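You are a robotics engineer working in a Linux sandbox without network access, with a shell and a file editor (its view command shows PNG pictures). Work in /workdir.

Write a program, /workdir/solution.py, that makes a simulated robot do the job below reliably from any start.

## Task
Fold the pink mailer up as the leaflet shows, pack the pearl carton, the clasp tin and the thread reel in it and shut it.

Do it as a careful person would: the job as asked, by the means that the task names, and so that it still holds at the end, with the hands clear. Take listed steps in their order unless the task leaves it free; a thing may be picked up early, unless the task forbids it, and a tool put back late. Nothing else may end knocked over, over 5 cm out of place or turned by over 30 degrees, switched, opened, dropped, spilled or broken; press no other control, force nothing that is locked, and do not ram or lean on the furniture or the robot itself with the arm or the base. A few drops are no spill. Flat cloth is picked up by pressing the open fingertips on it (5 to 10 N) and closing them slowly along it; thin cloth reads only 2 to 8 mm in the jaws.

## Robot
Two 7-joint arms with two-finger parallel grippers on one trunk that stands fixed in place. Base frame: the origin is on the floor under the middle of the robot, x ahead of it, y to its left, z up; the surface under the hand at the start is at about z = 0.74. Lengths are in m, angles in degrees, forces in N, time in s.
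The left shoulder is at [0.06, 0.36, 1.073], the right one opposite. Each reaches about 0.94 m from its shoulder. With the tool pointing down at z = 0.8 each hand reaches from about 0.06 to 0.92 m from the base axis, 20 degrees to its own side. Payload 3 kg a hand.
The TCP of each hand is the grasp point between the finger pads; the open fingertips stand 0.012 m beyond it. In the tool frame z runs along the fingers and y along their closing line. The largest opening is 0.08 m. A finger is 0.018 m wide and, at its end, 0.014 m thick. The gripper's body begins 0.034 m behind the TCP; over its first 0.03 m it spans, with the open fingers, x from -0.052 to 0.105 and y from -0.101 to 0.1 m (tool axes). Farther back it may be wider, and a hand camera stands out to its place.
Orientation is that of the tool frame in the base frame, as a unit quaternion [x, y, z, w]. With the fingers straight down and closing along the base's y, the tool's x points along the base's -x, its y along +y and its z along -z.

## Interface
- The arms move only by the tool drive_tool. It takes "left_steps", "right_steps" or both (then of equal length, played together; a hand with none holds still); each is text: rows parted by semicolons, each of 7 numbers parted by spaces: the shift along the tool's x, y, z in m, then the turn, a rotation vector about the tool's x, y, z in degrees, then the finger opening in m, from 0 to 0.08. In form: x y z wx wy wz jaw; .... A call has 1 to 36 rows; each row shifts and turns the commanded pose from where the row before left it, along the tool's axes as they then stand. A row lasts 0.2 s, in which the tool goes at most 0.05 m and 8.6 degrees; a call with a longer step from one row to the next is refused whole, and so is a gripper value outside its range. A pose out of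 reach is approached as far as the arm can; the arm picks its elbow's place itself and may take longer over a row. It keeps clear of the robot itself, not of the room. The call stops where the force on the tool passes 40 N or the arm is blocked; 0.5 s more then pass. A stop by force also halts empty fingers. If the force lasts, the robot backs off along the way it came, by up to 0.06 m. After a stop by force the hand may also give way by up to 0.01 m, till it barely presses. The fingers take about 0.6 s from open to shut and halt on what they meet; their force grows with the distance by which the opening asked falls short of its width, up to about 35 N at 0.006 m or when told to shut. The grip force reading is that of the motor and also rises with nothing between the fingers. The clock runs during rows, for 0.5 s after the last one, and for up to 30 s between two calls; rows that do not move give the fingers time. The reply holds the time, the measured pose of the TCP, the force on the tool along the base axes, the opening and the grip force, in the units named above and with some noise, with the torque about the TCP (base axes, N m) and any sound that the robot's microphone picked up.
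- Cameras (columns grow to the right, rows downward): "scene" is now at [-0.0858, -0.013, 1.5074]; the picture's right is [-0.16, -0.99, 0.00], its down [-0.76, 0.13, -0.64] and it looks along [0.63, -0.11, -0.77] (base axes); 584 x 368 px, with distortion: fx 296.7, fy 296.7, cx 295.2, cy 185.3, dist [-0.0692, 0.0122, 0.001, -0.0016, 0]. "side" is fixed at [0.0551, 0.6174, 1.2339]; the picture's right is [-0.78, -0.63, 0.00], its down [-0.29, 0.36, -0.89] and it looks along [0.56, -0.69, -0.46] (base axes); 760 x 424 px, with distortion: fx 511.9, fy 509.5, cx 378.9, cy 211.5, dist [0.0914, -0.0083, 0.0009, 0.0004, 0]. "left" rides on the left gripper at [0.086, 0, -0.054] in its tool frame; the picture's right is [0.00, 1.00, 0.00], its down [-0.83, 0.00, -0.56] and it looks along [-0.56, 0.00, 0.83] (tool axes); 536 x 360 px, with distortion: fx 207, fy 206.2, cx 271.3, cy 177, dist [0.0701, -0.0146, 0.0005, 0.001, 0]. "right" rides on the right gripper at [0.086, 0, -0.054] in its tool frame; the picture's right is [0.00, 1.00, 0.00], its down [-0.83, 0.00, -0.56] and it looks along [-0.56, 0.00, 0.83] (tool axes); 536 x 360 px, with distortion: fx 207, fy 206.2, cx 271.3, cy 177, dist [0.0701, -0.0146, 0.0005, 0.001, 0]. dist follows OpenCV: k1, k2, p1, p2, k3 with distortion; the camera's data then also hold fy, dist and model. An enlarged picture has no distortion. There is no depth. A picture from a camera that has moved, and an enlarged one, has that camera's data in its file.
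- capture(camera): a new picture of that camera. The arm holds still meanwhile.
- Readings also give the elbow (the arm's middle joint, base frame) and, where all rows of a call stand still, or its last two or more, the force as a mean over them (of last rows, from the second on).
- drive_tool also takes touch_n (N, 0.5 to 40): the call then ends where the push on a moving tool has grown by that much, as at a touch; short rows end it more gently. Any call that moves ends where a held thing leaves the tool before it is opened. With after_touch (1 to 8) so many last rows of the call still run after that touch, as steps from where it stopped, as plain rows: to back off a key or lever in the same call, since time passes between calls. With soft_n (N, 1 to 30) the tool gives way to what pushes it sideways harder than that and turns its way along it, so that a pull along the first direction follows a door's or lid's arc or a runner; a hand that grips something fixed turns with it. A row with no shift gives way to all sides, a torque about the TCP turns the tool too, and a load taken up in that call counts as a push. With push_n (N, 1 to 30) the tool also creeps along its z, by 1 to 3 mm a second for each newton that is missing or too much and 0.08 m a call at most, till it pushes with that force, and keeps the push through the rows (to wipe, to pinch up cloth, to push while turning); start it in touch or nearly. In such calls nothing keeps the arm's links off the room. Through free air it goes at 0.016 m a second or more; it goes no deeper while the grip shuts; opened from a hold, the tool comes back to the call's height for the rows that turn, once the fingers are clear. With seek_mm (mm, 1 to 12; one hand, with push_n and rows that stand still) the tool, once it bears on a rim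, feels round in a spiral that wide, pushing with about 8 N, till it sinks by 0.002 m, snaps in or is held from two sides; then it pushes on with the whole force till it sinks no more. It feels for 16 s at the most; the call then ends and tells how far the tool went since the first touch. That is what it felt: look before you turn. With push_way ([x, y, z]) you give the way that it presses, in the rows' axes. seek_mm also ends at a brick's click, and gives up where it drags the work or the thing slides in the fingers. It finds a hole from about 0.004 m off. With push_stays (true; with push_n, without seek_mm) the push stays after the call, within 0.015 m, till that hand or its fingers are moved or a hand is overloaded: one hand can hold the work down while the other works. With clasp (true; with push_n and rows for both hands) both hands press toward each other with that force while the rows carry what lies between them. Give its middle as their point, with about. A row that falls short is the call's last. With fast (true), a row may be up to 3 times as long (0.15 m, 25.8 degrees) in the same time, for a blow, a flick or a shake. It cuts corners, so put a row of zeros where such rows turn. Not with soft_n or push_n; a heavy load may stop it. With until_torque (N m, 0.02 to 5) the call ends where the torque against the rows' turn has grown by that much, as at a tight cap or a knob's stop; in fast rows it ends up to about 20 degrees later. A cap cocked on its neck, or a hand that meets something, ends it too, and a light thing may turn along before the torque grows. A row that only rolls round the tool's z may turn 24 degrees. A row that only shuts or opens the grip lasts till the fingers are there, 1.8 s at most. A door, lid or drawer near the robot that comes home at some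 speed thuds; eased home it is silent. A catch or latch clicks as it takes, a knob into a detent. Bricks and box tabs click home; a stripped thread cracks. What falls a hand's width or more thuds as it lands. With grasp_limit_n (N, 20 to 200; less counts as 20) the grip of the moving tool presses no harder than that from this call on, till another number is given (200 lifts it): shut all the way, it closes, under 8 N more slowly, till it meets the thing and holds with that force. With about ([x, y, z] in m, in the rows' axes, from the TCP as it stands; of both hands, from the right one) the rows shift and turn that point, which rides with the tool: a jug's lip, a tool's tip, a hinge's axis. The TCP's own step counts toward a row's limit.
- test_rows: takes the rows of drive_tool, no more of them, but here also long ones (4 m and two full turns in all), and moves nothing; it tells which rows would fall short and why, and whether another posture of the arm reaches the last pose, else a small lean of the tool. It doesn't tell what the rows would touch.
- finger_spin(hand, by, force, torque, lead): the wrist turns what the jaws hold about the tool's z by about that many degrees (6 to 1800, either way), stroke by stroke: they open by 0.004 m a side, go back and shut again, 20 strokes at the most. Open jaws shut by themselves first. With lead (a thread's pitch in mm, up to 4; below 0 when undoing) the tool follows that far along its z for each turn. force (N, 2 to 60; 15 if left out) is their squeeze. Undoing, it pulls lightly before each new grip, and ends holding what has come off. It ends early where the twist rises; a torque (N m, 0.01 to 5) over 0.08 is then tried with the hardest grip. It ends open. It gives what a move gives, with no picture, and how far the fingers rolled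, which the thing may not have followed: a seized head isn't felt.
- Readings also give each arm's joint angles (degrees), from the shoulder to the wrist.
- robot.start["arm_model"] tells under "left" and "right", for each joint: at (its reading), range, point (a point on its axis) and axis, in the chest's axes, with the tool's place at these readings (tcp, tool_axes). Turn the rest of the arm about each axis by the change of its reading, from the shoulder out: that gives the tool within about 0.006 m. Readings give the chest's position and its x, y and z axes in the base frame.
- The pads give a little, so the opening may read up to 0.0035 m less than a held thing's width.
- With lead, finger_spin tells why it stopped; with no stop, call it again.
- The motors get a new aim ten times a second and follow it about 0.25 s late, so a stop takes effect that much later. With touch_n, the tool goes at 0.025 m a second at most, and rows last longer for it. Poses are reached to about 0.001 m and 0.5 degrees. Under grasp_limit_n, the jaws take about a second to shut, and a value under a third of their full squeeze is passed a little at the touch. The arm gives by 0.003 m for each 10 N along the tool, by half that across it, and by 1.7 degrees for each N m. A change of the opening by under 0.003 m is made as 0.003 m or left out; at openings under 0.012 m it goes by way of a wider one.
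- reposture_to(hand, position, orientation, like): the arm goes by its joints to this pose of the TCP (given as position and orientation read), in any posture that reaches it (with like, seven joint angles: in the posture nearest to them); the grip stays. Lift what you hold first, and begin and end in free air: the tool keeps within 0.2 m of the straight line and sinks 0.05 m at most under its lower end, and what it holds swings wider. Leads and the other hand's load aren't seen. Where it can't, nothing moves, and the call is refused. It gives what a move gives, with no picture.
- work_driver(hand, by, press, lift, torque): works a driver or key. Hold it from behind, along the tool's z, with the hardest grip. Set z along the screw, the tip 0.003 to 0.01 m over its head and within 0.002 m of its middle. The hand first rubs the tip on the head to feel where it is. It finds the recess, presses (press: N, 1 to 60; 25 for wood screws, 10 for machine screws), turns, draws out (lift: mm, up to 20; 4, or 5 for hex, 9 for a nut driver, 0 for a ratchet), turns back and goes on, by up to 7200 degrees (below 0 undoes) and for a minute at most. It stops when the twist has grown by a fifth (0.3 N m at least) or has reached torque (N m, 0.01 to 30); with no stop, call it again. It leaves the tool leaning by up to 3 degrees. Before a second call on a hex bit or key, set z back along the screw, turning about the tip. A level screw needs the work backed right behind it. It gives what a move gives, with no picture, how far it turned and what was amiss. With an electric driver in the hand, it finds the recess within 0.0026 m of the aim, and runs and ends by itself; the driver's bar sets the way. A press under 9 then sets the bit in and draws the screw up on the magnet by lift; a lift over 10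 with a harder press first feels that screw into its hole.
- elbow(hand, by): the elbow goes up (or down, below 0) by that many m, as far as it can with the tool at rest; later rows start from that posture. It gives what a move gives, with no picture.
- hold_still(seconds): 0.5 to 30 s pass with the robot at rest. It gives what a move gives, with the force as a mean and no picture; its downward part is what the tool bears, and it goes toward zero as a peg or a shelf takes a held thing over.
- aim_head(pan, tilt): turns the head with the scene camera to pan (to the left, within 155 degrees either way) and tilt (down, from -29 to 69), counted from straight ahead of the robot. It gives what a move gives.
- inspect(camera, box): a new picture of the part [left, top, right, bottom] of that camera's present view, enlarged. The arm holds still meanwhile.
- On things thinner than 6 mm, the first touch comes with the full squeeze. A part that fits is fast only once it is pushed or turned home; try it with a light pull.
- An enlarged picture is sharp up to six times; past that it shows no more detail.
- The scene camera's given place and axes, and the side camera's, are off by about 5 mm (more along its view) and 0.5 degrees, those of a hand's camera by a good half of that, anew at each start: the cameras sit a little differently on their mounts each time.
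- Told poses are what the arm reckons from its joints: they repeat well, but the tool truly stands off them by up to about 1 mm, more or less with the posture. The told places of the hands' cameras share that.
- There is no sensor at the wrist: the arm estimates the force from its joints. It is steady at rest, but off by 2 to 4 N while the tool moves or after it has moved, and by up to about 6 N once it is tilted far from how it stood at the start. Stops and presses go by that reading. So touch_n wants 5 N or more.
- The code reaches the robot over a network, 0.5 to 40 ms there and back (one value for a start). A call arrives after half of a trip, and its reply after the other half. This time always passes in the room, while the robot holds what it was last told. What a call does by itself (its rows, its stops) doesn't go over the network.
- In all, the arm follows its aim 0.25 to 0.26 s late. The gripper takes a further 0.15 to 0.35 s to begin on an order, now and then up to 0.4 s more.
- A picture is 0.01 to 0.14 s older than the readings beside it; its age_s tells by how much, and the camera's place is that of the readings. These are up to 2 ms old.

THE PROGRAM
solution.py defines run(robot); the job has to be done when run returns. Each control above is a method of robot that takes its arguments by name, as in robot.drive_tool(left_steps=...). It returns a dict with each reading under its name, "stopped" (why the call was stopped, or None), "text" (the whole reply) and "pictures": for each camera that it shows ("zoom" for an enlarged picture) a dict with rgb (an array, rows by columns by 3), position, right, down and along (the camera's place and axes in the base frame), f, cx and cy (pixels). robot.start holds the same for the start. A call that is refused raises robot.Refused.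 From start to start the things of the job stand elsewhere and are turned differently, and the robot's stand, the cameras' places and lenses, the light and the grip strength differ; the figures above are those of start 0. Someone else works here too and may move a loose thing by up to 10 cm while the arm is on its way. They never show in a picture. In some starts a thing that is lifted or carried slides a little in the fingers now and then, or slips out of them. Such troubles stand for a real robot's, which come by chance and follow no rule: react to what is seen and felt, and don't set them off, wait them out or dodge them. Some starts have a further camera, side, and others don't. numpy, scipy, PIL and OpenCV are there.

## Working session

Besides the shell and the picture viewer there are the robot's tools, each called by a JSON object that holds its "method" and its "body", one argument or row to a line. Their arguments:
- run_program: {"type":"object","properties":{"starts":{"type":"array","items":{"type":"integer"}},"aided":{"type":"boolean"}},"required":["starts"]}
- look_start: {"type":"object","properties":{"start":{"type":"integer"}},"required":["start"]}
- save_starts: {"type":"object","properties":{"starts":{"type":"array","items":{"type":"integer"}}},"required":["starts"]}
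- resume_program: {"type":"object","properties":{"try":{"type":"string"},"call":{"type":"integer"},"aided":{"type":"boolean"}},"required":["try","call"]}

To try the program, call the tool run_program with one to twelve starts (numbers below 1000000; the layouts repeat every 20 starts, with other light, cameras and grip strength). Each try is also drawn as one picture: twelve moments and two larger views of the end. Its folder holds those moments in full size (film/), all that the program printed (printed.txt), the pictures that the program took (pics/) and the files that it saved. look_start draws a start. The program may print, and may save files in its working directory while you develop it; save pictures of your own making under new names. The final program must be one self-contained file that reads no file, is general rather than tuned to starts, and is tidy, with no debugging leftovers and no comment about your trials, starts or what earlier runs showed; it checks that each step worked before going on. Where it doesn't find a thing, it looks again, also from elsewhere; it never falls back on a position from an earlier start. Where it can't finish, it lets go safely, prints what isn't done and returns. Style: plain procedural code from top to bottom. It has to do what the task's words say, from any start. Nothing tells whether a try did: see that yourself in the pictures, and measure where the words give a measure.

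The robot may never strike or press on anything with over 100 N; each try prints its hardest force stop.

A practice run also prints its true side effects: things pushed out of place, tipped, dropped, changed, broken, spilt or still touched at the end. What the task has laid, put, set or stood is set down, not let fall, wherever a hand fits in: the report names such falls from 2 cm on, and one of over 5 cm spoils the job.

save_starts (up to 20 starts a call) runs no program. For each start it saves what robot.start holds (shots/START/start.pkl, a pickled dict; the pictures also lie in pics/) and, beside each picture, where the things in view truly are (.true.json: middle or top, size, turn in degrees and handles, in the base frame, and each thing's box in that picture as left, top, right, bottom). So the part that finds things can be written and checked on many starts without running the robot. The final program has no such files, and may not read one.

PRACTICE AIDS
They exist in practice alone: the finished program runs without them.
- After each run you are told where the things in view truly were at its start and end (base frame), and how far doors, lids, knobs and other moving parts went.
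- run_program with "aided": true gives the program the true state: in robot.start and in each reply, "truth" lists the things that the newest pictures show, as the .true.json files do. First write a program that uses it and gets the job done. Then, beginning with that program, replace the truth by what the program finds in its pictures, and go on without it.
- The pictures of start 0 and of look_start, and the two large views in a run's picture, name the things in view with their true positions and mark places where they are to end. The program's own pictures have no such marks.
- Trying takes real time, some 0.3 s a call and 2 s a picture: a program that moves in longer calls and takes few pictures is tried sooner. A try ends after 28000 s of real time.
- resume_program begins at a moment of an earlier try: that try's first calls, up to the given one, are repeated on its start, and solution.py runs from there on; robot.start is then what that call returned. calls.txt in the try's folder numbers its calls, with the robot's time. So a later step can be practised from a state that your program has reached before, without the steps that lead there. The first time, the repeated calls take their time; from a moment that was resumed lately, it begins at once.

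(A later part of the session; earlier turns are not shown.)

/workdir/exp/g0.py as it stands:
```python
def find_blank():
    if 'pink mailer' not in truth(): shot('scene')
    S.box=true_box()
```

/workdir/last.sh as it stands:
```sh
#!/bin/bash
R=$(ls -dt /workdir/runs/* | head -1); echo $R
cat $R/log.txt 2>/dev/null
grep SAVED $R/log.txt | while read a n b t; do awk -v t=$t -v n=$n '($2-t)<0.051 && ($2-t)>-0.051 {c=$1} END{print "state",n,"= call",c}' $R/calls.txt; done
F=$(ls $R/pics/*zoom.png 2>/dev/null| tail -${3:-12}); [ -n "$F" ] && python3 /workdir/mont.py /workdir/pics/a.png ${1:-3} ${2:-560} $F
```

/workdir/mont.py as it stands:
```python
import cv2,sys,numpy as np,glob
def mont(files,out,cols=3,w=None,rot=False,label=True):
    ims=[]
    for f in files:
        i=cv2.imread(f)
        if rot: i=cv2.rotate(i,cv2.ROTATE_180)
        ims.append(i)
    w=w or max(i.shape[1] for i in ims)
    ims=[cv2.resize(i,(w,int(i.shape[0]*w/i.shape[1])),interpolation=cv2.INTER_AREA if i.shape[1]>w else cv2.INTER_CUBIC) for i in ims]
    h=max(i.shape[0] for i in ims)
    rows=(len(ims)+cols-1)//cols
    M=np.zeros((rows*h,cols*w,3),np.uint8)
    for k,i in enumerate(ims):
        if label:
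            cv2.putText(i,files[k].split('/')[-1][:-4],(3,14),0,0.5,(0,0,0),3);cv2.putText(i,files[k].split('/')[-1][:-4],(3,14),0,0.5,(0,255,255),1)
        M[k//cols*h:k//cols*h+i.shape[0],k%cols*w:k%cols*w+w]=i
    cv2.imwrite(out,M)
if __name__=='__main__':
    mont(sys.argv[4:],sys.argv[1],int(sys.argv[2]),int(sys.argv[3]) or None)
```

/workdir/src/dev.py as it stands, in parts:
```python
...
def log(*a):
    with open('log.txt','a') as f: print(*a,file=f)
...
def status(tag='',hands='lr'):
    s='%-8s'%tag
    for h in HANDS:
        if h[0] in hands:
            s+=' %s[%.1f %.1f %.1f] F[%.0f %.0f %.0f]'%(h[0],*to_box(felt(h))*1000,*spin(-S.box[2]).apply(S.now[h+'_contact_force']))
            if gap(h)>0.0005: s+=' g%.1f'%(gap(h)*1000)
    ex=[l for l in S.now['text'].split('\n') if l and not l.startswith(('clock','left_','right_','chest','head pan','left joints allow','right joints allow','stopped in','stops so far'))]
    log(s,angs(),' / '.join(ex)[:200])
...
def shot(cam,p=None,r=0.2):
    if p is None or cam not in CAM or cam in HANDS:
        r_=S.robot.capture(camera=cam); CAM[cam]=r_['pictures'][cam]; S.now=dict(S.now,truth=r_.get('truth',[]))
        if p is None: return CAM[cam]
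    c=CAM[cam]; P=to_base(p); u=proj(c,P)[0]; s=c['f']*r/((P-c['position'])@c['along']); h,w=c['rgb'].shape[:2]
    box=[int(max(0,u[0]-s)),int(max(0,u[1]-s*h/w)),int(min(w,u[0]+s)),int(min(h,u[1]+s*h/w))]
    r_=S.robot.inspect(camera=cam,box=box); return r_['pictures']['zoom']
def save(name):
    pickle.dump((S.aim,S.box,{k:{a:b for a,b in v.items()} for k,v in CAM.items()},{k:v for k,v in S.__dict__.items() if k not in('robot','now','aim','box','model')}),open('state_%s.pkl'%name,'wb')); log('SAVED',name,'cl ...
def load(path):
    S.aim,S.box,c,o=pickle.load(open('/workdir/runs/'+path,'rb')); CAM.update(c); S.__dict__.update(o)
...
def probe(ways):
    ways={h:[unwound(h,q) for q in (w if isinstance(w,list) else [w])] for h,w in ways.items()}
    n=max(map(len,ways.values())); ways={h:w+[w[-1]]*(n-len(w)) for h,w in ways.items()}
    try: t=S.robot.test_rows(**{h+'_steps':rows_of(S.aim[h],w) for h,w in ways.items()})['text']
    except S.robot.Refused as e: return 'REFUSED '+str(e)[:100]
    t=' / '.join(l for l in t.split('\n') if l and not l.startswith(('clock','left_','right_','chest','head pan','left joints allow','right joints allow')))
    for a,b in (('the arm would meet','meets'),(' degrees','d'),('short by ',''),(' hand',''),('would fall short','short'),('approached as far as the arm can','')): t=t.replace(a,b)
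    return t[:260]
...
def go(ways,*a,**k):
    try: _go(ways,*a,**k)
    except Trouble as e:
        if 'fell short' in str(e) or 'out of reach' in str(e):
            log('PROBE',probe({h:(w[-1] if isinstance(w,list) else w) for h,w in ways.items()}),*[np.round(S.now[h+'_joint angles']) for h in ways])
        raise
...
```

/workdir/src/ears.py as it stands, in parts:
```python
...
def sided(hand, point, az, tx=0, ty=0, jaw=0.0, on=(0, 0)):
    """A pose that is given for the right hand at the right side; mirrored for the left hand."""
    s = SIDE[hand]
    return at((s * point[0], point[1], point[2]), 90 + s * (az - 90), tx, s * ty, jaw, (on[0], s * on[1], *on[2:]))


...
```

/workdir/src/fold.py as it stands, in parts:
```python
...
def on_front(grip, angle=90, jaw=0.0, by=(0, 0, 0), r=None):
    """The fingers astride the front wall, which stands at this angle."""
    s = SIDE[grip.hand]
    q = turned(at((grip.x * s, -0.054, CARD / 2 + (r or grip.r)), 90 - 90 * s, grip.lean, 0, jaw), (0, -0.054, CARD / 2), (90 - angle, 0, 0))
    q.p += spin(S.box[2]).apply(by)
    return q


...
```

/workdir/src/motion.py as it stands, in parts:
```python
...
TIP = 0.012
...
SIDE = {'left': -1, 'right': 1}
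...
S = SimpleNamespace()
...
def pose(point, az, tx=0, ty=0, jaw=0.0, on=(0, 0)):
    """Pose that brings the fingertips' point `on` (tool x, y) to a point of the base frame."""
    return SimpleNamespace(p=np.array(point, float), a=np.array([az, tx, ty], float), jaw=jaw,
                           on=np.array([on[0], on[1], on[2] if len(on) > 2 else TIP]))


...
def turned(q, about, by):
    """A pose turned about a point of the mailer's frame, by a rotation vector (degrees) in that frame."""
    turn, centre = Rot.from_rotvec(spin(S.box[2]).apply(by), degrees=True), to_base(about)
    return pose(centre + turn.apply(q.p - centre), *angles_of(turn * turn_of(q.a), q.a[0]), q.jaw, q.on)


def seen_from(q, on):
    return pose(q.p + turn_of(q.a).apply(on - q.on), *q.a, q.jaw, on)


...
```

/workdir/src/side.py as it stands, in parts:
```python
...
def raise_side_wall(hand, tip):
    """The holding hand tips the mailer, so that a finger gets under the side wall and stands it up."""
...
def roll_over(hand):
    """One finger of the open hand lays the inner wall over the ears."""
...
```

```bash
cd /workdir && cat geo.py kin.py && ls runs | tail -5 && cat runs/063*/log.txt && ls runs/063*/ runs/063*/pics
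```

```text
exec(open('/workdir/kin.py').read()); exec(open('/workdir/src/card.py').read())
def _pts(poly):
    P=np.array(poly); lo,hi=P.min(0),P.max(0)
    g=np.stack(np.meshgrid(np.arange(lo[0],hi[0],.004),np.arange(lo[1],hi[1],.004)),-1).reshape(-1,2); g=g[[cv2.pointPolygonTest((P*1000).astype(np.float32),tuple(map(float,u*1000)),False)>0 for u in g]]
    e=[a+(b-a)*t for a,b in zip(P,np.roll(P,-1,0)) for t in np.linspace(0,1,int(np.linalg.norm(b-a)/.0015)+2)]
    return np.r_[g,e]
PTS={n:_pts(p[3]) for n,p in PANELS.items()}
def boxes(jaw):
    g=jaw/2; B={}
    for s,n in ((1,'+'),(-1,'-')):
        for nm,h0,h1,t,w in (('tip',0,.02,.012,.0087),('mid',.02,.027,.016,.009),('mid2',.027,.034,.021,.0095),('kn',.034,.046,.026,.0105)):
            B[nm+n]=((-w,min(s*g,s*(g+t)),TIP-h1),(w,max(s*g,s*(g+t)),TIP-h0))
    B['body']=((-.022,-.101,TIP-.06),(.022,.101,TIP-.046)); B['body2']=((-.031,-.101,TIP-.125),(.031,.101,TIP-.06))
    B['block']=((-.052,-.022,TIP-.1),(0,.022,TIP-.062)); B['cam']=((.03,-.025,TIP-.1),(.105,.025,TIP-.058)); B['wrist']=((-.045,-.045,TIP-.3),(.045,.045,TIP-.11))
    return B
def near(q,angles,lim=0.004,move=None):
    p,turn=tcp_of(q); out=[]
    B=boxes(q.jaw)
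    for n,P in PTS.items():
        W=folded(n,P,angles)
        if move: W=move(W)
        L=turn.inv().apply(to_base(W)-p)
        best={}
        for b,(lo,hi) in B.items():
            d=np.maximum(np.array(lo)-L,L-np.array(hi)); sdf=(np.linalg.norm(np.maximum(d,0),axis=1)+np.minimum(d.max(1),0)).min()-CARD/2
            k=b.rstrip('2+-').replace('mid2','mid')
            if sdf<lim: best[k]=min(best.get(k,1),sdf)
        if best: out.append(''.join(w[0] for w in n.split()).upper()+(':' if len(n.split())>1 else n[1]+':')+','.join('%s%.0f'%(k,v*1000) for k,v in best.items()))
    zl=min((p+turn.apply([[x,y,z] for x in (lo[0],hi[0]) for y in (lo[1],hi[1]) for z in (lo[2],hi[2])]))[:,2].min() for b,(lo,hi) in B.items() if b[:3] not in('tip','mid','kn+','kn-'))-TABLE
    return ' '.join(out)+' z%.0f'%(zl*1000)
def corner(q,n):
    """same pose with `on` = tip corner that stands furthest along -n (mailer frame)"""
    d=turn_of(q.a).inv().apply(spin(S.box[2]).apply(n)); q.on=np.array([-np.sign(d[0])*HALF,-np.sign(d[1])*(0.012+q.jaw/2),TIP]); return q
def cloud(angles,move=None):
    C={n:folded(n,P,angles) for n,P in PTS.items()}
    return {n:to_base(move(W) if move else W) for n,W in C.items()}
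def margin(q,C,touch=(),skip=()):
    p,turn=tcp_of(q); B=boxes(q.jaw); names=[n for n in C if n not in skip]
    L=turn.inv().apply(np.concatenate([C[n] for n in names])-p); T=np.concatenate([np.full(len(C[n]),n in touch) for n in names]); m=1
    for b,(lo,hi) in B.items():
        d=np.maximum(np.array(lo)-L,L-np.array(hi)); s=np.linalg.norm(np.maximum(d,0),axis=1)+np.minimum(d.max(1),0)-CARD/2
        m=min(m,(s+T*(0.1 if b[:3]=='tip' else 0.005 if b[:2] in('mi','kn') else 0)).min())
    zl=min((p+turn.apply([[x,y,z] for x in (lo[0],hi[0]) for y in (lo[1],hi[1]) for z in (lo[2],hi[2])]))[:,2].min() for b,(lo,hi) in B.items() if b[:3] not in('tip','mid','kn+','kn-'))-TABLE
    return min(m,zl-0.008)
def hands(a,b):
    def c(q):
        t,turn=tcp_of(q);x,y,z=turn.as_matrix().T
        return [(t-.25*z,t-.12*z,.048),(t-.065*z-.073*y,t-.065*z+.073*y,.031),(t-.065*z+.088*x,t-.1*z+.04*x,.02),(t-.07*z-.033*x,t-.075*z-.033*x,.02),(t,t-.04*z,.015)]
    return min(segd(u,v) for u in c(a) for v in c(b))
import numpy as np,pickle
from scipy.spatial.transform import Rotation as Rot
exec(open('/workdir/src/motion.py').read())
np.set_printoptions(precision=3,suppress=True,linewidth=200)
M=pickle.load(open('/workdir/shots/0/start.pkl','rb'))['arm_model']
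def fk(h,q):
    m=M[h]; R=np.eye(3); t=np.array([0,0,1.073]); P=[];A=[]
    for i in range(7):
        p=np.array(m['point'][i]);a=np.array(m['axis'][i]);P.append(R@p+t);A.append(R@a)
        r=Rot.from_rotvec(a*np.radians(q[i]-m['at'][i])).as_matrix()
        t=t+R@(p-r@p);R=R@r
    return np.array(P),np.array(A),R@np.array(m['tcp'])+t,R@np.array(m['tool_axes']).T
S.model=M; S.now={'chest position':[0,0,1.073]}
def ik(h,ps,sw=0):
    ps=unwound(h,ps); q=posture(h,ps,sw); return q,np.linalg.norm(arm_at(h,q)[1]-tcp_of(ps)[0])*5
def swivel(h,q,P=None):
    if P is None:P=fk(h,q)[0]
    u=P[4]-P[0];u/=np.linalg.norm(u);e=P[3]-P[0];up=np.array([0,0,1.])-u*u[2];up/=np.linalg.norm(up)
    return np.degrees(np.arctan2(SIDE[h]*e@np.cross(u,up),e@up))
def caps(h,q):
    P,A,t,R=fk(h,q);x,y,z=R.T;b=A[5]*SIDE[h];f=P[4]-P[3];f/=np.linalg.norm(f)
    return {'upper':(P[0],P[3],.065),'fore':(P[3],P[4]-.2*f,.06),'bulge':(P[4]-.16*f+.06*b,P[4]+.08*b,.048),'w6':(P[4]+.08*b,P[4],.05),'w7':(t-.25*z,t-.12*z,.048),
      'hand':(t-.065*z-.073*y,t-.065*z+.073*y,.031),'cam':(t-.065*z+.088*x,t-.1*z+.04*x,.02),'block':(t-.07*z-.033*x,t-.075*z-.033*x,.02),'fing':(t,t-.04*z,.015)}
def segd(a,b):
    s=np.linspace(0,1,25)[:,None];U=a[0]+s*(a[1]-a[0]);V=b[0]+s*(b[1]-b[0])
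    return np.linalg.norm(U[:,None]-V[None],axis=2).min()-a[2]-b[2]
def clear(ql,qr):
    L,R=caps('left',ql),caps('right',qr)
    d=sorted((segd(a,b),i,j) for i,a in L.items() for j,b in R.items())
    return '%.0f %s-%s'%(d[0][0]*1000,d[0][1],d[0][2])
def pair(pl,pr,sws=((0,0),(25,0),(0,25),(25,25)),show=False):
    o=[]
    for a,b in sws:
        (ql,c1),(qr,c2)=ik('left',pl,a),ik('right',pr,b)
        o.append(clear(ql,qr)+('!' if max(c1,c2)>0.01 else ''))
        if show: print(np.round(ql),np.round(qr))
    return ' | '.join(o)
059_start0
060_start0
061_start0
062_start0
063_start0
swing left [ 90. -16. -86. 158. -13.  27. -73.] err [-0.   0.1  0.6]
down     l[-74.0 -17.6 27.0] F[-3 -1 9] g68.8 BW=68 FW=78 LBE=70 M(0 9 2 y-2 t0) 
drag     l[-74.2 -27.4 26.1] F[-4 -4 8] g49.8 BW=77 FW=78 LBE=70 M(0 9 2 y-2 t0) 
drag     l[-73.6 -37.5 24.4] F[-4 -2 8] g30.8 BW=86 FW=76 LBE=72 M(0 10 2 y-2 t0) 
drag     l[-73.4 -47.3 22.8] F[-4 -1 5] g12.0 BW=93 FW=77 LBE=72 M(1 8 1 y-2 t0) 
brace    l[-72.7 -50.9 23.4] F[-1 1 6] g4.2 BW=89 FW=89 LBE=72 M(1 1 2 y-1 t0) 
swing right [-14.  19.  52. 153.  -6.  -8. -31.] err [-0.4 -0.2 -0. ]
most     BW=88 FW=90 LBE=72 M(0 0 2 y-1 t0) RFE=134 
rest     BW=88 FW=90 LBE=72 M(1 -0 2 y-1 t0) RFE=79 
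swing right [-11.  32.  42. 136. -18.  -9. -46.] err [ 0.   0.  -0.2]
most     BW=88 FW=91 LBE=72 M(1 -0 2 y-1 t1) RBE=136 RFE=84 
rest     BW=88 FW=90 LBE=72 M(1 -0 2 y-1 t1) RFE=84 
SAVED ears clock 295.7
swing right [-27.  23.  58. 145.  -1.  12. -63.] err [-0.3  0.3  0.2]
under    l[-72.6 -30.1 68.2] F[-5 3 8] g2.9 r[224.2 -20.4 38.1] F[-0 0 1] BW=87 FW=92 LBE=73 LOW=3 M(1 5 26 y-1 t26) 
a90      l[-72.8 -50.7 23.6] F[-2 0 6] g2.9 r[88.2 -29.4 135.4] F[-0 -1 0] FW=92 LBE=74 M(0 0 2 y0 t0) RIW=6 ROW=87 RWT=7 
p90      l[-72.8 -50.8 23.5] F[-4 -0 8] g2.9 r[39.4 -0.6 69.2] F[1 0 4] g79.6 FW=92 LBE=76 M(0 1 2 y0 t0) RIW=23 RWT=66 
p110     l[-72.7 -51.4 23.5] F[-3 -1 6] g2.9 r[38.4 -0.3 58.7] F[1 -1 4] g80.0 FW=92 LBE=76 M(0 1 2 y0 t0) RIW=41 RWT=67 
SAVED over clock 322.2
left     r[38.8 -0.6 56.9] F[1 -1 2] g80.0 BW=82 FW=82 M(1 -0 1 y0 t0) RIW=36 RWT=72 
SAVED alone clock 328.1
j40      r[51.1 -0.6 57.0] F[-1 -0 3] g40.7 BW=82 FW=82 M(2 1 1 y0 t0) RIW=35 RWT=73 
z50      r[90.1 -0.2 51.3] F[-0 -0 3] g40.5 BW=82 FW=82 M(1 1 1 y0 t0) RIW=39 RWT=77 
z40      r[89.4 -0.5 41.2] F[-0 -1 3] g39.5 BW=83 FW=83 M(-1 1 1 y0 t0) RIW=49 RWT=81 
z33      r[89.4 -0.6 33.9] F[-1 -0 2] g39.7 BW=83 FW=83 M(0 1 1 y0 t0) RIW=52 RWT=84 
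j31      r[90.0 -0.5 34.1] F[1 -1 2] g30.2 BW=83 FW=83 M(0 1 1 y0 t0) RIW=61 RWT=86 
j22      r[89.3 -0.7 34.2] F[-0 -2 -0] g21.9 BW=84 FW=84 M(-1 1 2 y0 t0) RIW=71 RWT=88 
j13      r[89.9 -0.9 34.2] F[-0 -2 2] g16.1 BW=83 FW=83 M(2 1 2 y0 t0) RIW=86 RWT=81 
j6       r[89.8 -0.3 34.8] F[-2 -1 4] g9.1 BW=82 FW=82 M(2 1 2 y0 t0) RIW=113 RWT=67 
SAVED sq clock 342.2
runs/063_start0/:
calls.txt
film
film.png
log.txt
pics
printed.txt
solution.py
state_alone.pkl
state_ears.pkl
state_over.pkl
state_sq.pkl

runs/063_start0/pics:
166_zoom.json
166_zoom.png
178_zoom.json
178_zoom.png
```

View /workdir/start0/pics/000_scene.png

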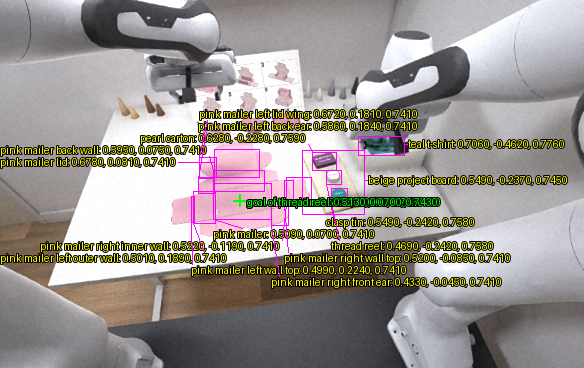

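```bash
cd /workdir && python3 mont.py pics/a.png 2 760 runs/063_start0/pics/166_zoom.png runs/063_start0/pics/178_zoom.png && python3 - <<'E'
import json
t=json.load(open('/workdir/shots/0/pics/000_scene.true.json'))
T=t['things'] if isinstance(t,dict) else t
for x in T:
    if 'mailer' in x['name'] or 'goal' in x['name']: print({k:v for k,v in x.items() if k!='box'})
E
```

```text
{'name': 'pink mailer', 'centre': [0.509, 0.07, 0.741], 'size': [0.176, 0.108, 0.003], 'yaw': -86.0, 'tilt': 0, 'foot_top_z': [0.74, 0.743]}
{'name': 'pink mailer inside', 'top': [0.513, 0.07, 0.743], 'size': [0.132, 0.081], 'yaw': -86.0}
{'name': 'pink mailer right inner wall', 'centre': [0.522, -0.119, 0.741], 'handles': [[0.524, -0.142, 0.741]], 'moves': 'turns', 'axis': [-1.0, -0.07, 0.0], 'pivot': [0.52, -0.088, 0.741], 'now': 0.0, 'shut_open': [90.0, 0.0]}
{'name': 'pink mailer back wall', 'centre': [0.595, 0.075, 0.741], 'moves': 'turns', 'axis': [0.07, -1.0, 0.0], 'pivot': [0.563, 0.073, 0.741], 'now': -0.0, 'shut_open': [90.0, 0.0]}
{'name': 'pink mailer left back ear', 'centre': [0.586, 0.184, 0.741], 'handles': [[0.581, 0.202, 0.741]], 'moves': 'turns', 'axis': [1.0, 0.07, 0.0], 'pivot': [0.59, 0.16, 0.741], 'now': 0.0, 'shut_open': [90.0, 0.0]}
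{'name': 'pink mailer right wall top', 'centre': [0.52, -0.085, 0.741], 'moves': 'turns', 'axis': [-1.0, -0.07, 0.0], 'pivot': [0.52, -0.081, 0.741], 'now': 0.0, 'shut_open': [90.0, 0.0]}
{'name': 'pink mailer left lid wing', 'centre': [0.672, 0.181, 0.741], 'handles': [[0.681, 0.205, 0.741]], 'moves': 'turns', 'axis': [1.0, 0.07, 0.0], 'pivot': [0.672, 0.158, 0.741], 'now': 0.0, 'shut_open': [90.0, 0.0]}
{'name': 'pink mailer left outer wall', 'centre': [0.501, 0.189, 0.741], 'moves': 'turns', 'axis': [1.0, 0.07, 0.0], 'pivot': [0.503, 0.158, 0.741], 'now': -0.0, 'shut_open': [90.0, 0.0]}
{'name': 'pink mailer lid', 'centre': [0.678, 0.081, 0.741], 'moves': 'turns', 'axis': [0.07, -1.0, 0.0], 'pivot': [0.626, 0.078, 0.741], 'now': -0.0, 'shut_open': [90.0, 0.0]}
{'name': 'pink mailer left wall top', 'centre': [0.499, 0.224, 0.741], 'moves': 'turns', 'axis': [1.0, 0.07, 0.0], 'pivot': [0.499, 0.221, 0.741], 'now': 0.0, 'shut_open': [90.0, 0.0]}
{'name': 'pink mailer right front ear', 'centre': [0.433, -0.045, 0.741], 'handles': [[0.438, -0.062, 0.741]], 'moves': 'turns', 'axis': [-1.0, -0.07, 0.0], 'pivot': [0.429, -0.021, 0.741], 'now': -0.0, 'shut_open': [90.0, 0.0]}
```

View /workdir/pics/a.png

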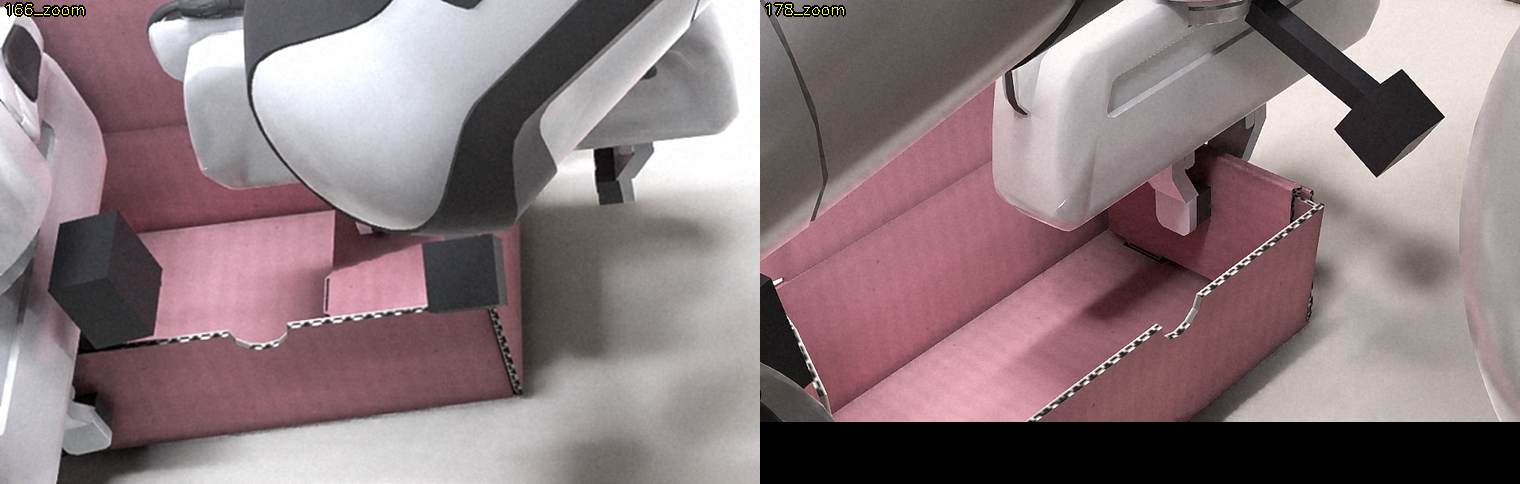

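```bash
cd /workdir && cat > exp/g4.py <<'E'
def ast(hand,z,jaw,y=0,ty=0,az=-90,tx=0):
    return sided(hand,(0.09,y,z),az,tx,ty,jaw,(0,-jaw/2))
def job():
    load('063_start0/state_over.pkl'); h='right'; g=S.grip
    for y,ty,az in ((0,0,-90),(0.015,0,-90),(0.015,-10,-90),(0.015,0,-100),(0,-12,-90)):
        for z,jaw in ((0.05,0.04),(0.034,0.04),(0.034,0.025),(0.034,0.01)):
            log(y,ty,az,z,jaw,probe({h:ast(h,z,jaw,y,ty,az)})[:110])
E
./mk.sh src/place.py src/fold.py src/ears.py src/side.py exp/g0.py exp/g4.py
```

```text
(no output)
```

{"method": "resume_program", "body": {
  "try": "063_start0",
  "call": 126,
  "aided": true
}}

```text
start 0: the program ran to its end; ended at 322 s after 20 calls; force stops 0; side effects: mailer front is still touched; mailer right inner is still touched; mailer left back ear is still touched; picture: runs/064_start0/film.png
truly, at the start (base frame, m): pink mailer middle [0.509, 0.07, 0.741], turned -86.0 degrees; pearl carton middle [0.628, -0.228, 0.759], turned -80.0 degrees; pink mailer inside top [0.513, 0.07, 0.743], turned -86.0 degrees; clasp tin middle [0.549, -0.242, 0.758], turned -84.0 degrees; thread reel middle [0.469, -0.242, 0.758], turned -84.0 degrees; beige project board middle [0.549, -0.237, 0.745], turned -84.0 degrees; pink mailer right inner wall middle [0.522, -0.119, 0.741], turned to 0.0 degrees (shut 90.0, open 0.0); pink mailer back wall middle [0.595, 0.075, 0.741], turned to -0.0 degrees (shut 90.0, open 0.0); pink mailer left back ear middle [0.586, 0.184, 0.741], turned to 0.0 degrees (shut 90.0, open 0.0); pink mailer right wall top middle [0.52, -0.085, 0.741], turned to 0.0 degrees (shut 90.0, open 0.0); pink mailer left lid wing middle [0.672, 0.181, 0.741], turned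 to 0.0 degrees (shut 90.0, open 0.0); pink mailer left outer wall middle [0.501, 0.189, 0.741], turned to -0.0 degrees (shut 90.0, open 0.0); pink mailer lid middle [0.678, 0.081, 0.741], turned to -0.0 degrees (shut 90.0, open 0.0); teal t-shirt middle [0.706, -0.462, 0.776], its own corners (two of the hem, then the upper outer ends) [[0.71, -0.541, 0.745], [0.702, -0.469, 0.745], [0.804, -0.412, 0.745], [0.629, -0.516, 0.745]], the middle of its top edge [0.729, -0.378, 0.749], 20% lying open; pink mailer left wall top middle [0.499, 0.224, 0.741], turned to 0.0 degrees (shut 90.0, open 0.0); pink mailer right front ear middle [0.433, -0.045, 0.741], turned to -0.0 degrees (shut 90.0, open 0.0)
truly, at the end (base frame, m): pink mailer middle [0.491, 0.2, 0.742], turned -90.0 degrees; pearl carton middle [0.628, -0.228, 0.759], turned -80.0 degrees; pink mailer inside top [0.495, 0.2, 0.743], turned -90.0 degrees; clasp tin middle [0.549, -0.242, 0.758], turned -84.0 degrees; thread reel middle [0.469, -0.242, 0.758], turned -84.0 degrees; pink mailer right wall top middle [0.491, 0.115, 0.806], turned to 67.0 degrees (shut 90.0, open 0.0); pink mailer left front ear middle [0.437, 0.309, 0.772], turned to 0.0 degrees (shut 90.0, open 0.0); pink mailer right outer wall middle [0.491, 0.112, 0.773], turned to 90.2 degrees (shut 90.0, open 0.0); pink mailer right inner wall middle [0.491, 0.148, 0.798], turned to 40.7 degrees (shut 90.0, open 0.0); pink mailer right front ear middle [0.462, 0.115, 0.771], turned to 89.7 degrees (shut 90.0, open 0.0); pink mailer right back ear middle [0.523, 0.115, 0.773], turned to 89.7 degrees (shut 90.0, open 0.0); pink mailer front wall middle [0.437, 0.2, 0.773], turned to 91.5 degrees (shut 90.0, open 0.0); pink mailer left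 outer wall middle [0.49, 0.32, 0.742], turned to 0.8 degrees (shut 90.0, open 0.0); pink mailer right lid wing middle [0.555, 0.1, 0.857], turned to -6.9 degrees (shut 90.0, open 0.0); pink mailer left back ear middle [0.523, 0.291, 0.773], turned to 75.7 degrees (shut 90.0, open 0.0); pink mailer left wall top middle [0.49, 0.355, 0.743], turned to 0.0 degrees (shut 90.0, open 0.0)
truly, parts that move: pink mailer right inner wall turns from 90 (shut) to 0 (open) degrees: 0 at the start, 0 to 40.7 on the way, 40.7 at the end; pink mailer back wall turns from 90 (shut) to 0 (open) degrees: -0 at the start, -0 to 92.6 on the way, 87 at the end; pink mailer left back ear turns from 90 (shut) to 0 (open) degrees: 0 at the start, 0 to 75.7 on the way, 75.7 at the end; pink mailer right wall top turns from 90 (shut) to 0 (open) degrees: 0 at the start, 0 to 67 on the way, 67 at the end; pink mailer left lid wing turns from 90 (shut) to 0 (open) degrees: 0 at the start, 0 to 0.6 on the way, 0.6 at the end; pink mailer left outer wall turns from 90 (shut) to 0 (open) degrees: -0 at the start, -0 to 2.7 on the way, 0.8 at the end; pink mailer lid turns from 90 (shut) to 0 (open) degrees: -0 at the start, -0.6 to -0 on the way, -0.5 at the end; pink mailer left wall top turns from 90 (shut) to 0 (open) degrees: 0 at the start, 0 to 0 on the way, 0 at the end
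```

```bash
cd /workdir && ./last.sh
```

```text
/workdir/runs/064_start0
0 0 -90 0.05 0.04 every row is in reach
0 0 -90 0.034 0.04 every row is in reach
0 0 -90 0.034 0.025 every row is in reach
0 0 -90 0.034 0.01 every row is in reach
0.015 0 -90 0.05 0.04 every row is in reach
0.015 0 -90 0.034 0.04 every row is in reach
0.015 0 -90 0.034 0.025 every row is in reach
0.015 0 -90 0.034 0.01 every row is in reach
0.015 -10 -90 0.05 0.04 every row is in reach
0.015 -10 -90 0.034 0.04 every row is in reach
0.015 -10 -90 0.034 0.025 every row is in reach
0.015 -10 -90 0.034 0.01 every row is in reach
0.015 0 -100 0.05 0.04 every row is in reach
0.015 0 -100 0.034 0.04 every row is in reach
0.015 0 -100 0.034 0.025 every row is in reach
0.015 0 -100 0.034 0.01 every row is in reach
0 -12 -90 0.05 0.04 every row is in reach
0 -12 -90 0.034 0.04 every row is in reach
0 -12 -90 0.034 0.025 every row is in reach
0 -12 -90 0.034 0.01 every row is in reach
```

```bash
cd /workdir && cat > exp/g4.py <<'E'
def ast(hand,z,jaw,y=0.005,ty=0,az=-90,tx=0):
    return sided(hand,(0.09,y,z),az,tx,ty,jaw,(0,-jaw/2))
def job():
    load('063_start0/state_over.pkl'); h='right'; g=S.grip
    q=seen_from(S.aim[h],np.array([0,0.04*SIDE[h],TIP]))
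    go({h:[pose(q.p,*q.a,j,(0,j/2*SIDE[h])) for j in np.linspace(0.076,0.04,10)]},rest=3); status('j40')
    for z in (0.05,0.04,0.033):
        go({h:ast(h,z,0.04)},v=0.004); status('z%d'%(z*1000))
    for js in ((0.037,0.034,0.031),(0.028,0.025,0.022),(0.019,0.016,0.013),(0.006,)):
        go({h:[ast(h,0.033,j) for j in js]},rest=4); status('j%d'%(js[-1]*1000))
    shot('side',(0.05,0,0.05),0.15); save('sq')
    for z in (0.027,0.022,0.018):
        go({h:ast(h,z,0.006)},v=0.003,rest=2); status('z%d'%(z*1000))
    shot('scene',(0.05,0,0.05),0.15)
    go({h:ast(h,0.025,0.03)},rest=4); status('open')
    go({h:ast(h,0.09,0.03)},v=0.01,rest=4); status('up')
    shot('scene',(0.05,0,0.05),0.15)
E
./mk.sh src/place.py src/fold.py src/ears.py src/side.py exp/g0.py exp/g4.py
```

```text
(no output)
```

{"method": "resume_program", "body": {
  "try": "063_start0",
  "call": 126,
  "aided": true
}}

```text
start 0: the program ran to its end; ended at 334 s after 9 calls; force stops 0; side effects: mailer front is still touched; mailer right inner is still touched; mailer left back ear is still touched; picture: runs/065_start0/film.png
truly, at the start (base frame, m): pink mailer middle [0.509, 0.07, 0.741], turned -86.0 degrees; pearl carton middle [0.628, -0.228, 0.759], turned -80.0 degrees; pink mailer inside top [0.513, 0.07, 0.743], turned -86.0 degrees; clasp tin middle [0.549, -0.242, 0.758], turned -84.0 degrees; thread reel middle [0.469, -0.242, 0.758], turned -84.0 degrees; beige project board middle [0.549, -0.237, 0.745], turned -84.0 degrees; pink mailer right inner wall middle [0.522, -0.119, 0.741], turned to 0.0 degrees (shut 90.0, open 0.0); pink mailer back wall middle [0.595, 0.075, 0.741], turned to -0.0 degrees (shut 90.0, open 0.0); pink mailer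 left back ear middle [0.586, 0.184, 0.741], turned to 0.0 degrees (shut 90.0, open 0.0); pink mailer right wall top middle [0.52, -0.085, 0.741], turned to 0.0 degrees (shut 90.0, open 0.0); pink mailer left lid wing middle [0.672, 0.181, 0.741], turned to 0.0 degrees (shut 90.0, open 0.0); pink mailer left outer wall middle [0.501, 0.189, 0.741], turned to -0.0 degrees (shut 90.0, open 0.0); pink mailer lid middle [0.678, 0.081, 0.741], turned to -0.0 degrees (shut 90.0, open 0.0); teal t-shirt middle [0.706, -0.462, 0.776], its own corners (two of the hem, then the upper outer ends) [[0.71, -0.541, 0.745], [0.702, -0.469, 0.745], [0.804, -0.412, 0.745], [0.629, -0.516, 0.745]], the middle of its top edge [0.729, -0.378, 0.749], 20% lying open; pink mailer left wall top middle [0.499, 0.224, 0.741], turned to 0.0 degrees (shut 90.0, open 0.0); pink mailer right front ear middle [0.433, -0.045, 0.741], turned to -0.0 degrees (shut 90.0, open 0.0)
truly, at the end (base frame, m): pink mailer middle [0.491, 0.2, 0.742], turned -89.0 degrees; pearl carton middle [0.628, -0.228, 0.759], turned -80.0 degrees; pink mailer inside top [0.495, 0.2, 0.744], turned -89.0 degrees; clasp tin middle [0.549, -0.242, 0.758], turned -84.0 degrees; thread reel middle [0.469, -0.242, 0.758], turned -84.0 degrees; pink mailer right inner wall middle [0.492, 0.121, 0.777], turned to 105.7 degrees (shut 90.0, open 0.0); pink mailer right outer wall middle [0.492, 0.112, 0.774], turned to 89.6 degrees (shut 90.0, open 0.0); pink mailer right wall top middle [0.493, 0.115, 0.806], turned to 68.6 degrees (shut 90.0, open 0.0); pink mailer right back ear middle [0.526, 0.116, 0.774], turned to 89.4 degrees (shut 90.0, open 0.0); pink mailer left front ear middle [0.437, 0.309, 0.773], turned to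 0.0 degrees (shut 90.0, open 0.0); pink mailer right front ear middle [0.463, 0.115, 0.772], turned to 89.5 degrees (shut 90.0, open 0.0); pink mailer front wall middle [0.438, 0.2, 0.774], turned to 91.3 degrees (shut 90.0, open 0.0); pink mailer left outer wall middle [0.49, 0.32, 0.743], turned to 0.7 degrees (shut 90.0, open 0.0); pink mailer left back ear middle [0.525, 0.294, 0.774], turned to 70.3 degrees (shut 90.0, open 0.0); pink mailer back wall middle [0.549, 0.201, 0.773], turned to 84.1 degrees (shut 90.0, open 0.0); pink mailer left wall top middle [0.49, 0.355, 0.743], turned to 0.0 degrees (shut 90.0, open 0.0)
truly, parts that move: pink mailer right inner wall turns from 90 (shut) to 0 (open) degrees: 0 at the start, 0 to 105.7 on the way, 105.7 at the end; pink mailer back wall turns from 90 (shut) to 0 (open) degrees: -0 at the start, -0 to 87.1 on the way, 84.1 at the end; pink mailer left back ear turns from 90 (shut) to 0 (open) degrees: 0 at the start, 0 to 76.2 on the way, 70.3 at the end; pink mailer right wall top turns from 90 (shut) to 0 (open) degrees: 0 at the start, 0 to 76.4 on the way, 68.6 at the end; pink mailer left lid wing turns from 90 (shut) to 0 (open) degrees: 0 at the start, 0 to 0 on the way, 0 at the end; pink mailer left outer wall turns from 90 (shut) to 0 (open) degrees: -0 at the start, -0 to 0.8 on the way, 0.7 at the end; pink mailer lid turns from 90 (shut) to 0 (open) degrees: -0 at the start, -0 to -0 on the way, -0 at the end; pink mailer left wall top turns from 90 (shut) to 0 (open) degrees: 0 at the start, 0 to 0 on the way, 0 at the end
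```

```bash
cd /workdir && ./last.sh
```

```text
/workdir/runs/065_start0
j40      l[-72.6 -51.3 23.5] F[-4 -0 7] g2.9 r[52.4 -0.8 56.8] F[3 -1 2] g40.1 BW=87 FW=91 LBE=76 M(0 1 2 y0 t0) RIW=36 ROW=87 RWT=76 
z50      l[-73.0 -50.7 23.4] F[-4 0 5] g2.9 r[90.3 3.2 52.1] F[3 -3 4] g40.3 BW=87 FW=91 LBE=76 M(-1 2 2 y1 t0) RIW=41 ROW=89 RWT=76 
z40      l[-73.1 -50.7 23.3] F[-5 -0 6] g2.9 r[90.3 4.8 42.8] F[2 -2 3] g39.9 BW=87 FW=91 LBE=76 M(-1 2 2 y1 t0) RIW=53 ROW=89 RWT=76 
z33      l[-73.2 -50.8 23.4] F[-5 -0 6] g2.9 r[90.0 4.6 35.1] F[1 -1 2] g40.1 BW=87 FW=91 LBE=76 M(-1 2 2 y1 t0) RIW=61 ROW=89 RWT=76 
j31      l[-74.0 -51.1 23.5] F[-7 -4 7] g2.9 r[89.9 4.5 34.1] F[1 0 -0] g29.5 BW=87 FW=91 LBE=76 M(-2 1 2 y1 t0) RIW=74 ROW=89 RWT=75 
j22      l[-73.6 -51.3 23.5] F[-6 -3 10] g2.9 r[89.7 4.6 33.7] F[-0 0 -0] g21.1 BW=87 FW=91 LBE=76 M(-2 1 2 y1 t0) RIW=86 RWT=75 
TROUBLE stopped in row 7 (right hand): the held thing left the tool; the commanded pose is now the measured one ['job:632', 'go:324']
abort    l[-72.7 -50.7 24.0] F[-3 -0 1] g2.9 r[89.7 4.1 34.2] F[-2 -1 -0] g12.9 BW=84 FW=91 LBE=70 M(-1 1 2 y1 t1) RIW=106 RWT=69 
J [139, -25, -140, 154, -33, 12, -60] [43, 41, 5, 104, -5, 35, 50]
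```

```bash
cd /workdir && cat > exp/g4.py <<'E'
def ast(hand,z,jaw,y=0.005,ty=0,az=-90,tx=0):
    return sided(hand,(0.09,y,z),az,tx,ty,jaw,(0,-jaw/2))
def job():
    load('063_start0/state_ears.pkl'); h='right'; g=S.grip; hand='left'
    g.r=0.018
    over = lambda y, z, jaw: on_front(g, 94.5, jaw, (0, y, z))
    go({hand:over(0,0.001,0.02)},rest=3); go({hand:over(0.002,0.014,0.03)},v=0.005); go({hand:over(0.002,0.014,0.08)},rest=3); status('open','l')
    go({hand:over(0.03,0.014,0.08)},v=0.01); go({hand:over(0.03,0.002,0.08)},v=0.003); status('down','l')
    for ys in np.linspace(0.0285,0,20).reshape(4,-1):
        go({hand: [over(y, y / 15, 0.006 + 2.45 * y) for y in ys]}); status('drag',hand[0])
    go({hand: over(0, 0, 0)}, rest=4); status('brace','l'); save('brace')
    raise_side_wall(h,lambda q,s: turned(q,(0,0.054,0),(-26*s,0,0)))
    roll_over(h); save('over')
    q=seen_from(S.aim[h],np.array([0,0.04*SIDE[h],TIP]))
    go({h:[pose(q.p,*q.a,j,(0,j/2*SIDE[h])) for j in np.linspace(0.076,0.04,10)]},rest=3); status('j40')
    for z in (0.05,0.033):
        go({h:ast(h,z,0.04)},v=0.004); status('z%d'%(z*1000))
    go({h:[ast(h,0.033,j) for j in (0.037,0.034,0.031,0.028)]},rest=4); status('j28'); save('j28')
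    mid=lambda z,j: sided(h,(0.0845,0.005,z),-90,0,0,j)
    go({h:mid(0.033,0.028)},v=0.003,rest=2); status('mid')
    for j in (0.022,0.016,0.012,0.0):
        go({h:mid(0.033,j)},rest=4); status('j%d'%(j*1000))
    shot('side',(0.05,0,0.05),0.15); save('sq')
    go({h:mid(0.033,0.03)},rest=4); status('open')
    go({h:mid(0.09,0.03)},v=0.01,rest=4); status('up')
    shot('scene',(0.05,0,0.05),0.15)
E
./mk.sh src/place.py src/fold.py src/ears.py src/side.py exp/g0.py exp/g4.py
```

```text
(no output)
```

{"method": "resume_program", "body": {
  "try": "063_start0",
  "call": 116,
  "aided": true
}}

```text
start 0: the program ran to its end; ended at 347 s after 25 calls; force stops 0; side effects: mailer front is still touched; mailer right side is still touched; mailer right inner is still touched; mailer left back ear is still touched; picture: runs/066_start0/film.png
truly, at the start (base frame, m): pink mailer middle [0.509, 0.07, 0.741], turned -86.0 degrees; pearl carton middle [0.628, -0.228, 0.759], turned -80.0 degrees; pink mailer inside top [0.513, 0.07, 0.743], turned -86.0 degrees; clasp tin middle [0.549, -0.242, 0.758], turned -84.0 degrees; thread reel middle [0.469, -0.242, 0.758], turned -84.0 degrees; beige project board middle [0.549, -0.237, 0.745], turned -84.0 degrees; pink mailer right inner wall middle [0.522, -0.119, 0.741], turned to 0.0 degrees (shut 90.0, open 0.0); pink mailer back wall middle [0.595, 0.075, 0.741], turned to -0.0 degrees (shut 90.0, open 0.0); pink mailer left back ear middle [0.586, 0.184, 0.741], turned to 0.0 degrees (shut 90.0, open 0.0); pink mailer right wall top middle [0.52, -0.085, 0.741], turned to 0.0 degrees (shut 90.0, open 0.0); pink mailer left lid wing middle [0.672, 0.181, 0.741], turned to 0.0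 degrees (shut 90.0, open 0.0); pink mailer left outer wall middle [0.501, 0.189, 0.741], turned to -0.0 degrees (shut 90.0, open 0.0); pink mailer lid middle [0.678, 0.081, 0.741], turned to -0.0 degrees (shut 90.0, open 0.0); teal t-shirt middle [0.706, -0.462, 0.776], its own corners (two of the hem, then the upper outer ends) [[0.71, -0.541, 0.745], [0.702, -0.469, 0.745], [0.804, -0.412, 0.745], [0.629, -0.516, 0.745]], the middle of its top edge [0.729, -0.378, 0.749], 20% lying open; pink mailer left wall top middle [0.499, 0.224, 0.741], turned to 0.0 degrees (shut 90.0, open 0.0); pink mailer right front ear middle [0.433, -0.045, 0.741], turned to -0.0 degrees (shut 90.0, open 0.0)
truly, at the end (base frame, m): pink mailer middle [0.491, 0.201, 0.742], turned -89.0 degrees; pearl carton middle [0.628, -0.228, 0.759], turned -80.0 degrees; pink mailer inside top [0.495, 0.201, 0.743], turned -89.0 degrees; clasp tin middle [0.549, -0.242, 0.758], turned -84.0 degrees; thread reel middle [0.469, -0.242, 0.758], turned -84.0 degrees; pink mailer right inner wall middle [0.492, 0.133, 0.779], turned to 78.4 degrees (shut 90.0, open 0.0); pink mailer right outer wall middle [0.492, 0.112, 0.774], turned to 88.8 degrees (shut 90.0, open 0.0); pink mailer right wall top middle [0.492, 0.115, 0.806], turned to 75.1 degrees (shut 90.0, open 0.0); pink mailer right back ear middle [0.525, 0.117, 0.774], turned to 89.3 degrees (shut 90.0, open 0.0); pink mailer left front ear middle [0.436, 0.31, 0.772], turned to 0.0 degrees (shut 90.0, open 0.0); pink mailer right front ear middle [0.462, 0.116, 0.772], turned to 89.4 degrees (shut 90.0, open 0.0); pink mailer front wall middle [0.438, 0.201, 0.773], turned to 91.3 degrees (shut 90.0, open 0.0); pink mailer left outer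 wall middle [0.489, 0.321, 0.742], turned to 0.7 degrees (shut 90.0, open 0.0); pink mailer left back ear middle [0.524, 0.294, 0.774], turned to 71.0 degrees (shut 90.0, open 0.0); pink mailer back wall middle [0.548, 0.202, 0.773], turned to 84.8 degrees (shut 90.0, open 0.0); pink mailer right lid wing middle [0.561, 0.102, 0.856], turned to -6.9 degrees (shut 90.0, open 0.0)
truly, parts that move: pink mailer right inner wall turns from 90 (shut) to 0 (open) degrees: 0 at the start, 0 to 78.4 on the way, 78.4 at the end; pink mailer back wall turns from 90 (shut) to 0 (open) degrees: -0 at the start, -0 to 92.6 on the way, 84.8 at the end; pink mailer left back ear turns from 90 (shut) to 0 (open) degrees: 0 at the start, 0 to 76.2 on the way, 71 at the end; pink mailer right wall top turns from 90 (shut) to 0 (open) degrees: 0 at the start, 0 to 76 on the way, 75.1 at the end; pink mailer left lid wing turns from 90 (shut) to 0 (open) degrees: 0 at the start, -0.9 to 0.6 on the way, -0.9 at the end; pink mailer left outer wall turns from 90 (shut) to 0 (open) degrees: -0 at the start, -0 to 2.7 on the way, 0.7 at the end; pink mailer lid turns from 90 (shut) to 0 (open) degrees: -0 at the start, -0.8 to -0 on the way, -0.8 at the end; pink mailer left wall top turns from 90 (shut) to 0 (open) degrees: 0 at the start, 0 to 0 on the way, 0 at the end
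```

```bash
cd /workdir; ./last.sh 2 760
```

```text
/workdir/runs/066_start0
open     l[-72.5 -51.2 32.9] F[-4 -1 -1] g80.0 BW=79 FW=76 LBE=69 M(0 1 1 y0 t0) RFE=84 
down     l[-72.8 -20.9 26.1] F[-5 -0 12] g80.0 BW=73 FW=76 LBE=69 M(-1 4 2 y-1 t0) RFE=84 
drag     l[-72.9 -28.4 25.4] F[-5 -1 11] g60.6 BW=79 FW=78 LBE=70 M(0 4 2 y-1 t0) RFE=84 
drag     l[-72.3 -36.2 24.1] F[-4 -0 8] g42.8 BW=85 FW=79 LBE=73 M(0 4 2 y-1 t0) RFE=84 
drag     l[-72.2 -44.6 23.1] F[-1 -0 8] g24.9 BW=91 FW=79 LBE=75 M(0 5 2 y-1 t0) RFE=84 
drag     l[-72.1 -51.2 23.2] F[-2 -3 8] g5.7 BW=93 FW=87 LBE=75 M(0 2 2 y0 t0) RFE=84 
brace    l[-72.0 -51.1 23.2] F[-1 2 8] g2.9 BW=91 FW=92 LBE=75 M(0 0 2 y0 t0) RFE=84 
SAVED brace clock 312.1
swing right [-27.  24.  58. 145.  -2.  12. -62.] err [-0.2 -0.1  0.2]
under    l[-72.5 -31.2 67.8] F[-3 1 9] g2.9 r[224.3 -19.9 37.7] F[-1 -0 0] BW=90 FW=93 LBE=75 LOW=3 M(0 6 25 y0 t26) 
a90      l[-72.5 -51.4 23.0] F[-2 0 8] g2.9 r[88.2 -29.0 135.2] F[1 -1 1] FW=92 LBE=76 M(0 0 2 y0 t0) RIW=6 ROW=85 RWT=11 
p90      l[-72.5 -51.6 23.0] F[-4 0 6] g2.9 r[39.4 -0.7 69.1] F[0 -2 3] g79.6 FW=92 LBE=76 M(0 0 2 y0 t0) RIW=23 RWT=66 
p110     l[-72.5 -52.1 23.0] F[-5 -2 8] g2.9 r[39.1 -0.5 59.3] F[-1 0 4] g80.0 FW=92 LBE=76 M(0 0 2 y0 t0) RIW=40 RWT=67 
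SAVED over clock 338.6
j40      l[-72.3 -52.3 22.9] F[-4 -4 8] g2.9 r[51.5 -0.7 56.9] F[1 -2 1] g40.5 BW=89 FW=91 LBE=76 M(0 0 2 y0 t0) RIW=34 ROW=88 RWT=76 
z50      l[-72.5 -51.7 22.9] F[-6 -3 7] g2.9 r[90.3 3.5 52.3] F[2 -4 4] g40.9 BW=89 FW=91 LBE=76 M(0 1 2 y1 t0) RIW=40 ROW=89 RWT=76 
z33      l[-72.9 -51.6 23.0] F[-6 -3 10] g2.9 r[90.2 4.3 34.7] F[-0 -1 3] g40.1 BW=89 FW=91 LBE=76 M(-1 1 2 y1 t0) RIW=62 ROW=89 RWT=76 
TROUBLE stopped in row 6 (right hand): the held thing left the tool; the commanded pose is now the measured one ['job:640', 'go:324']
abort    l[-73.5 -51.7 23.6] F[-4 -3 1] g2.9 r[90.1 3.9 33.9] F[-1 -0 0] g26.4 BW=85 FW=91 LBE=71 M(-1 1 2 y1 t0) RIW=78 ROW=89 RWT=75 
J [139, -25, -140, 154, -33, 11, -60] [44, 42, 5, 103, -5, 36, 51]
state brace = call 126
state over = call 135
```

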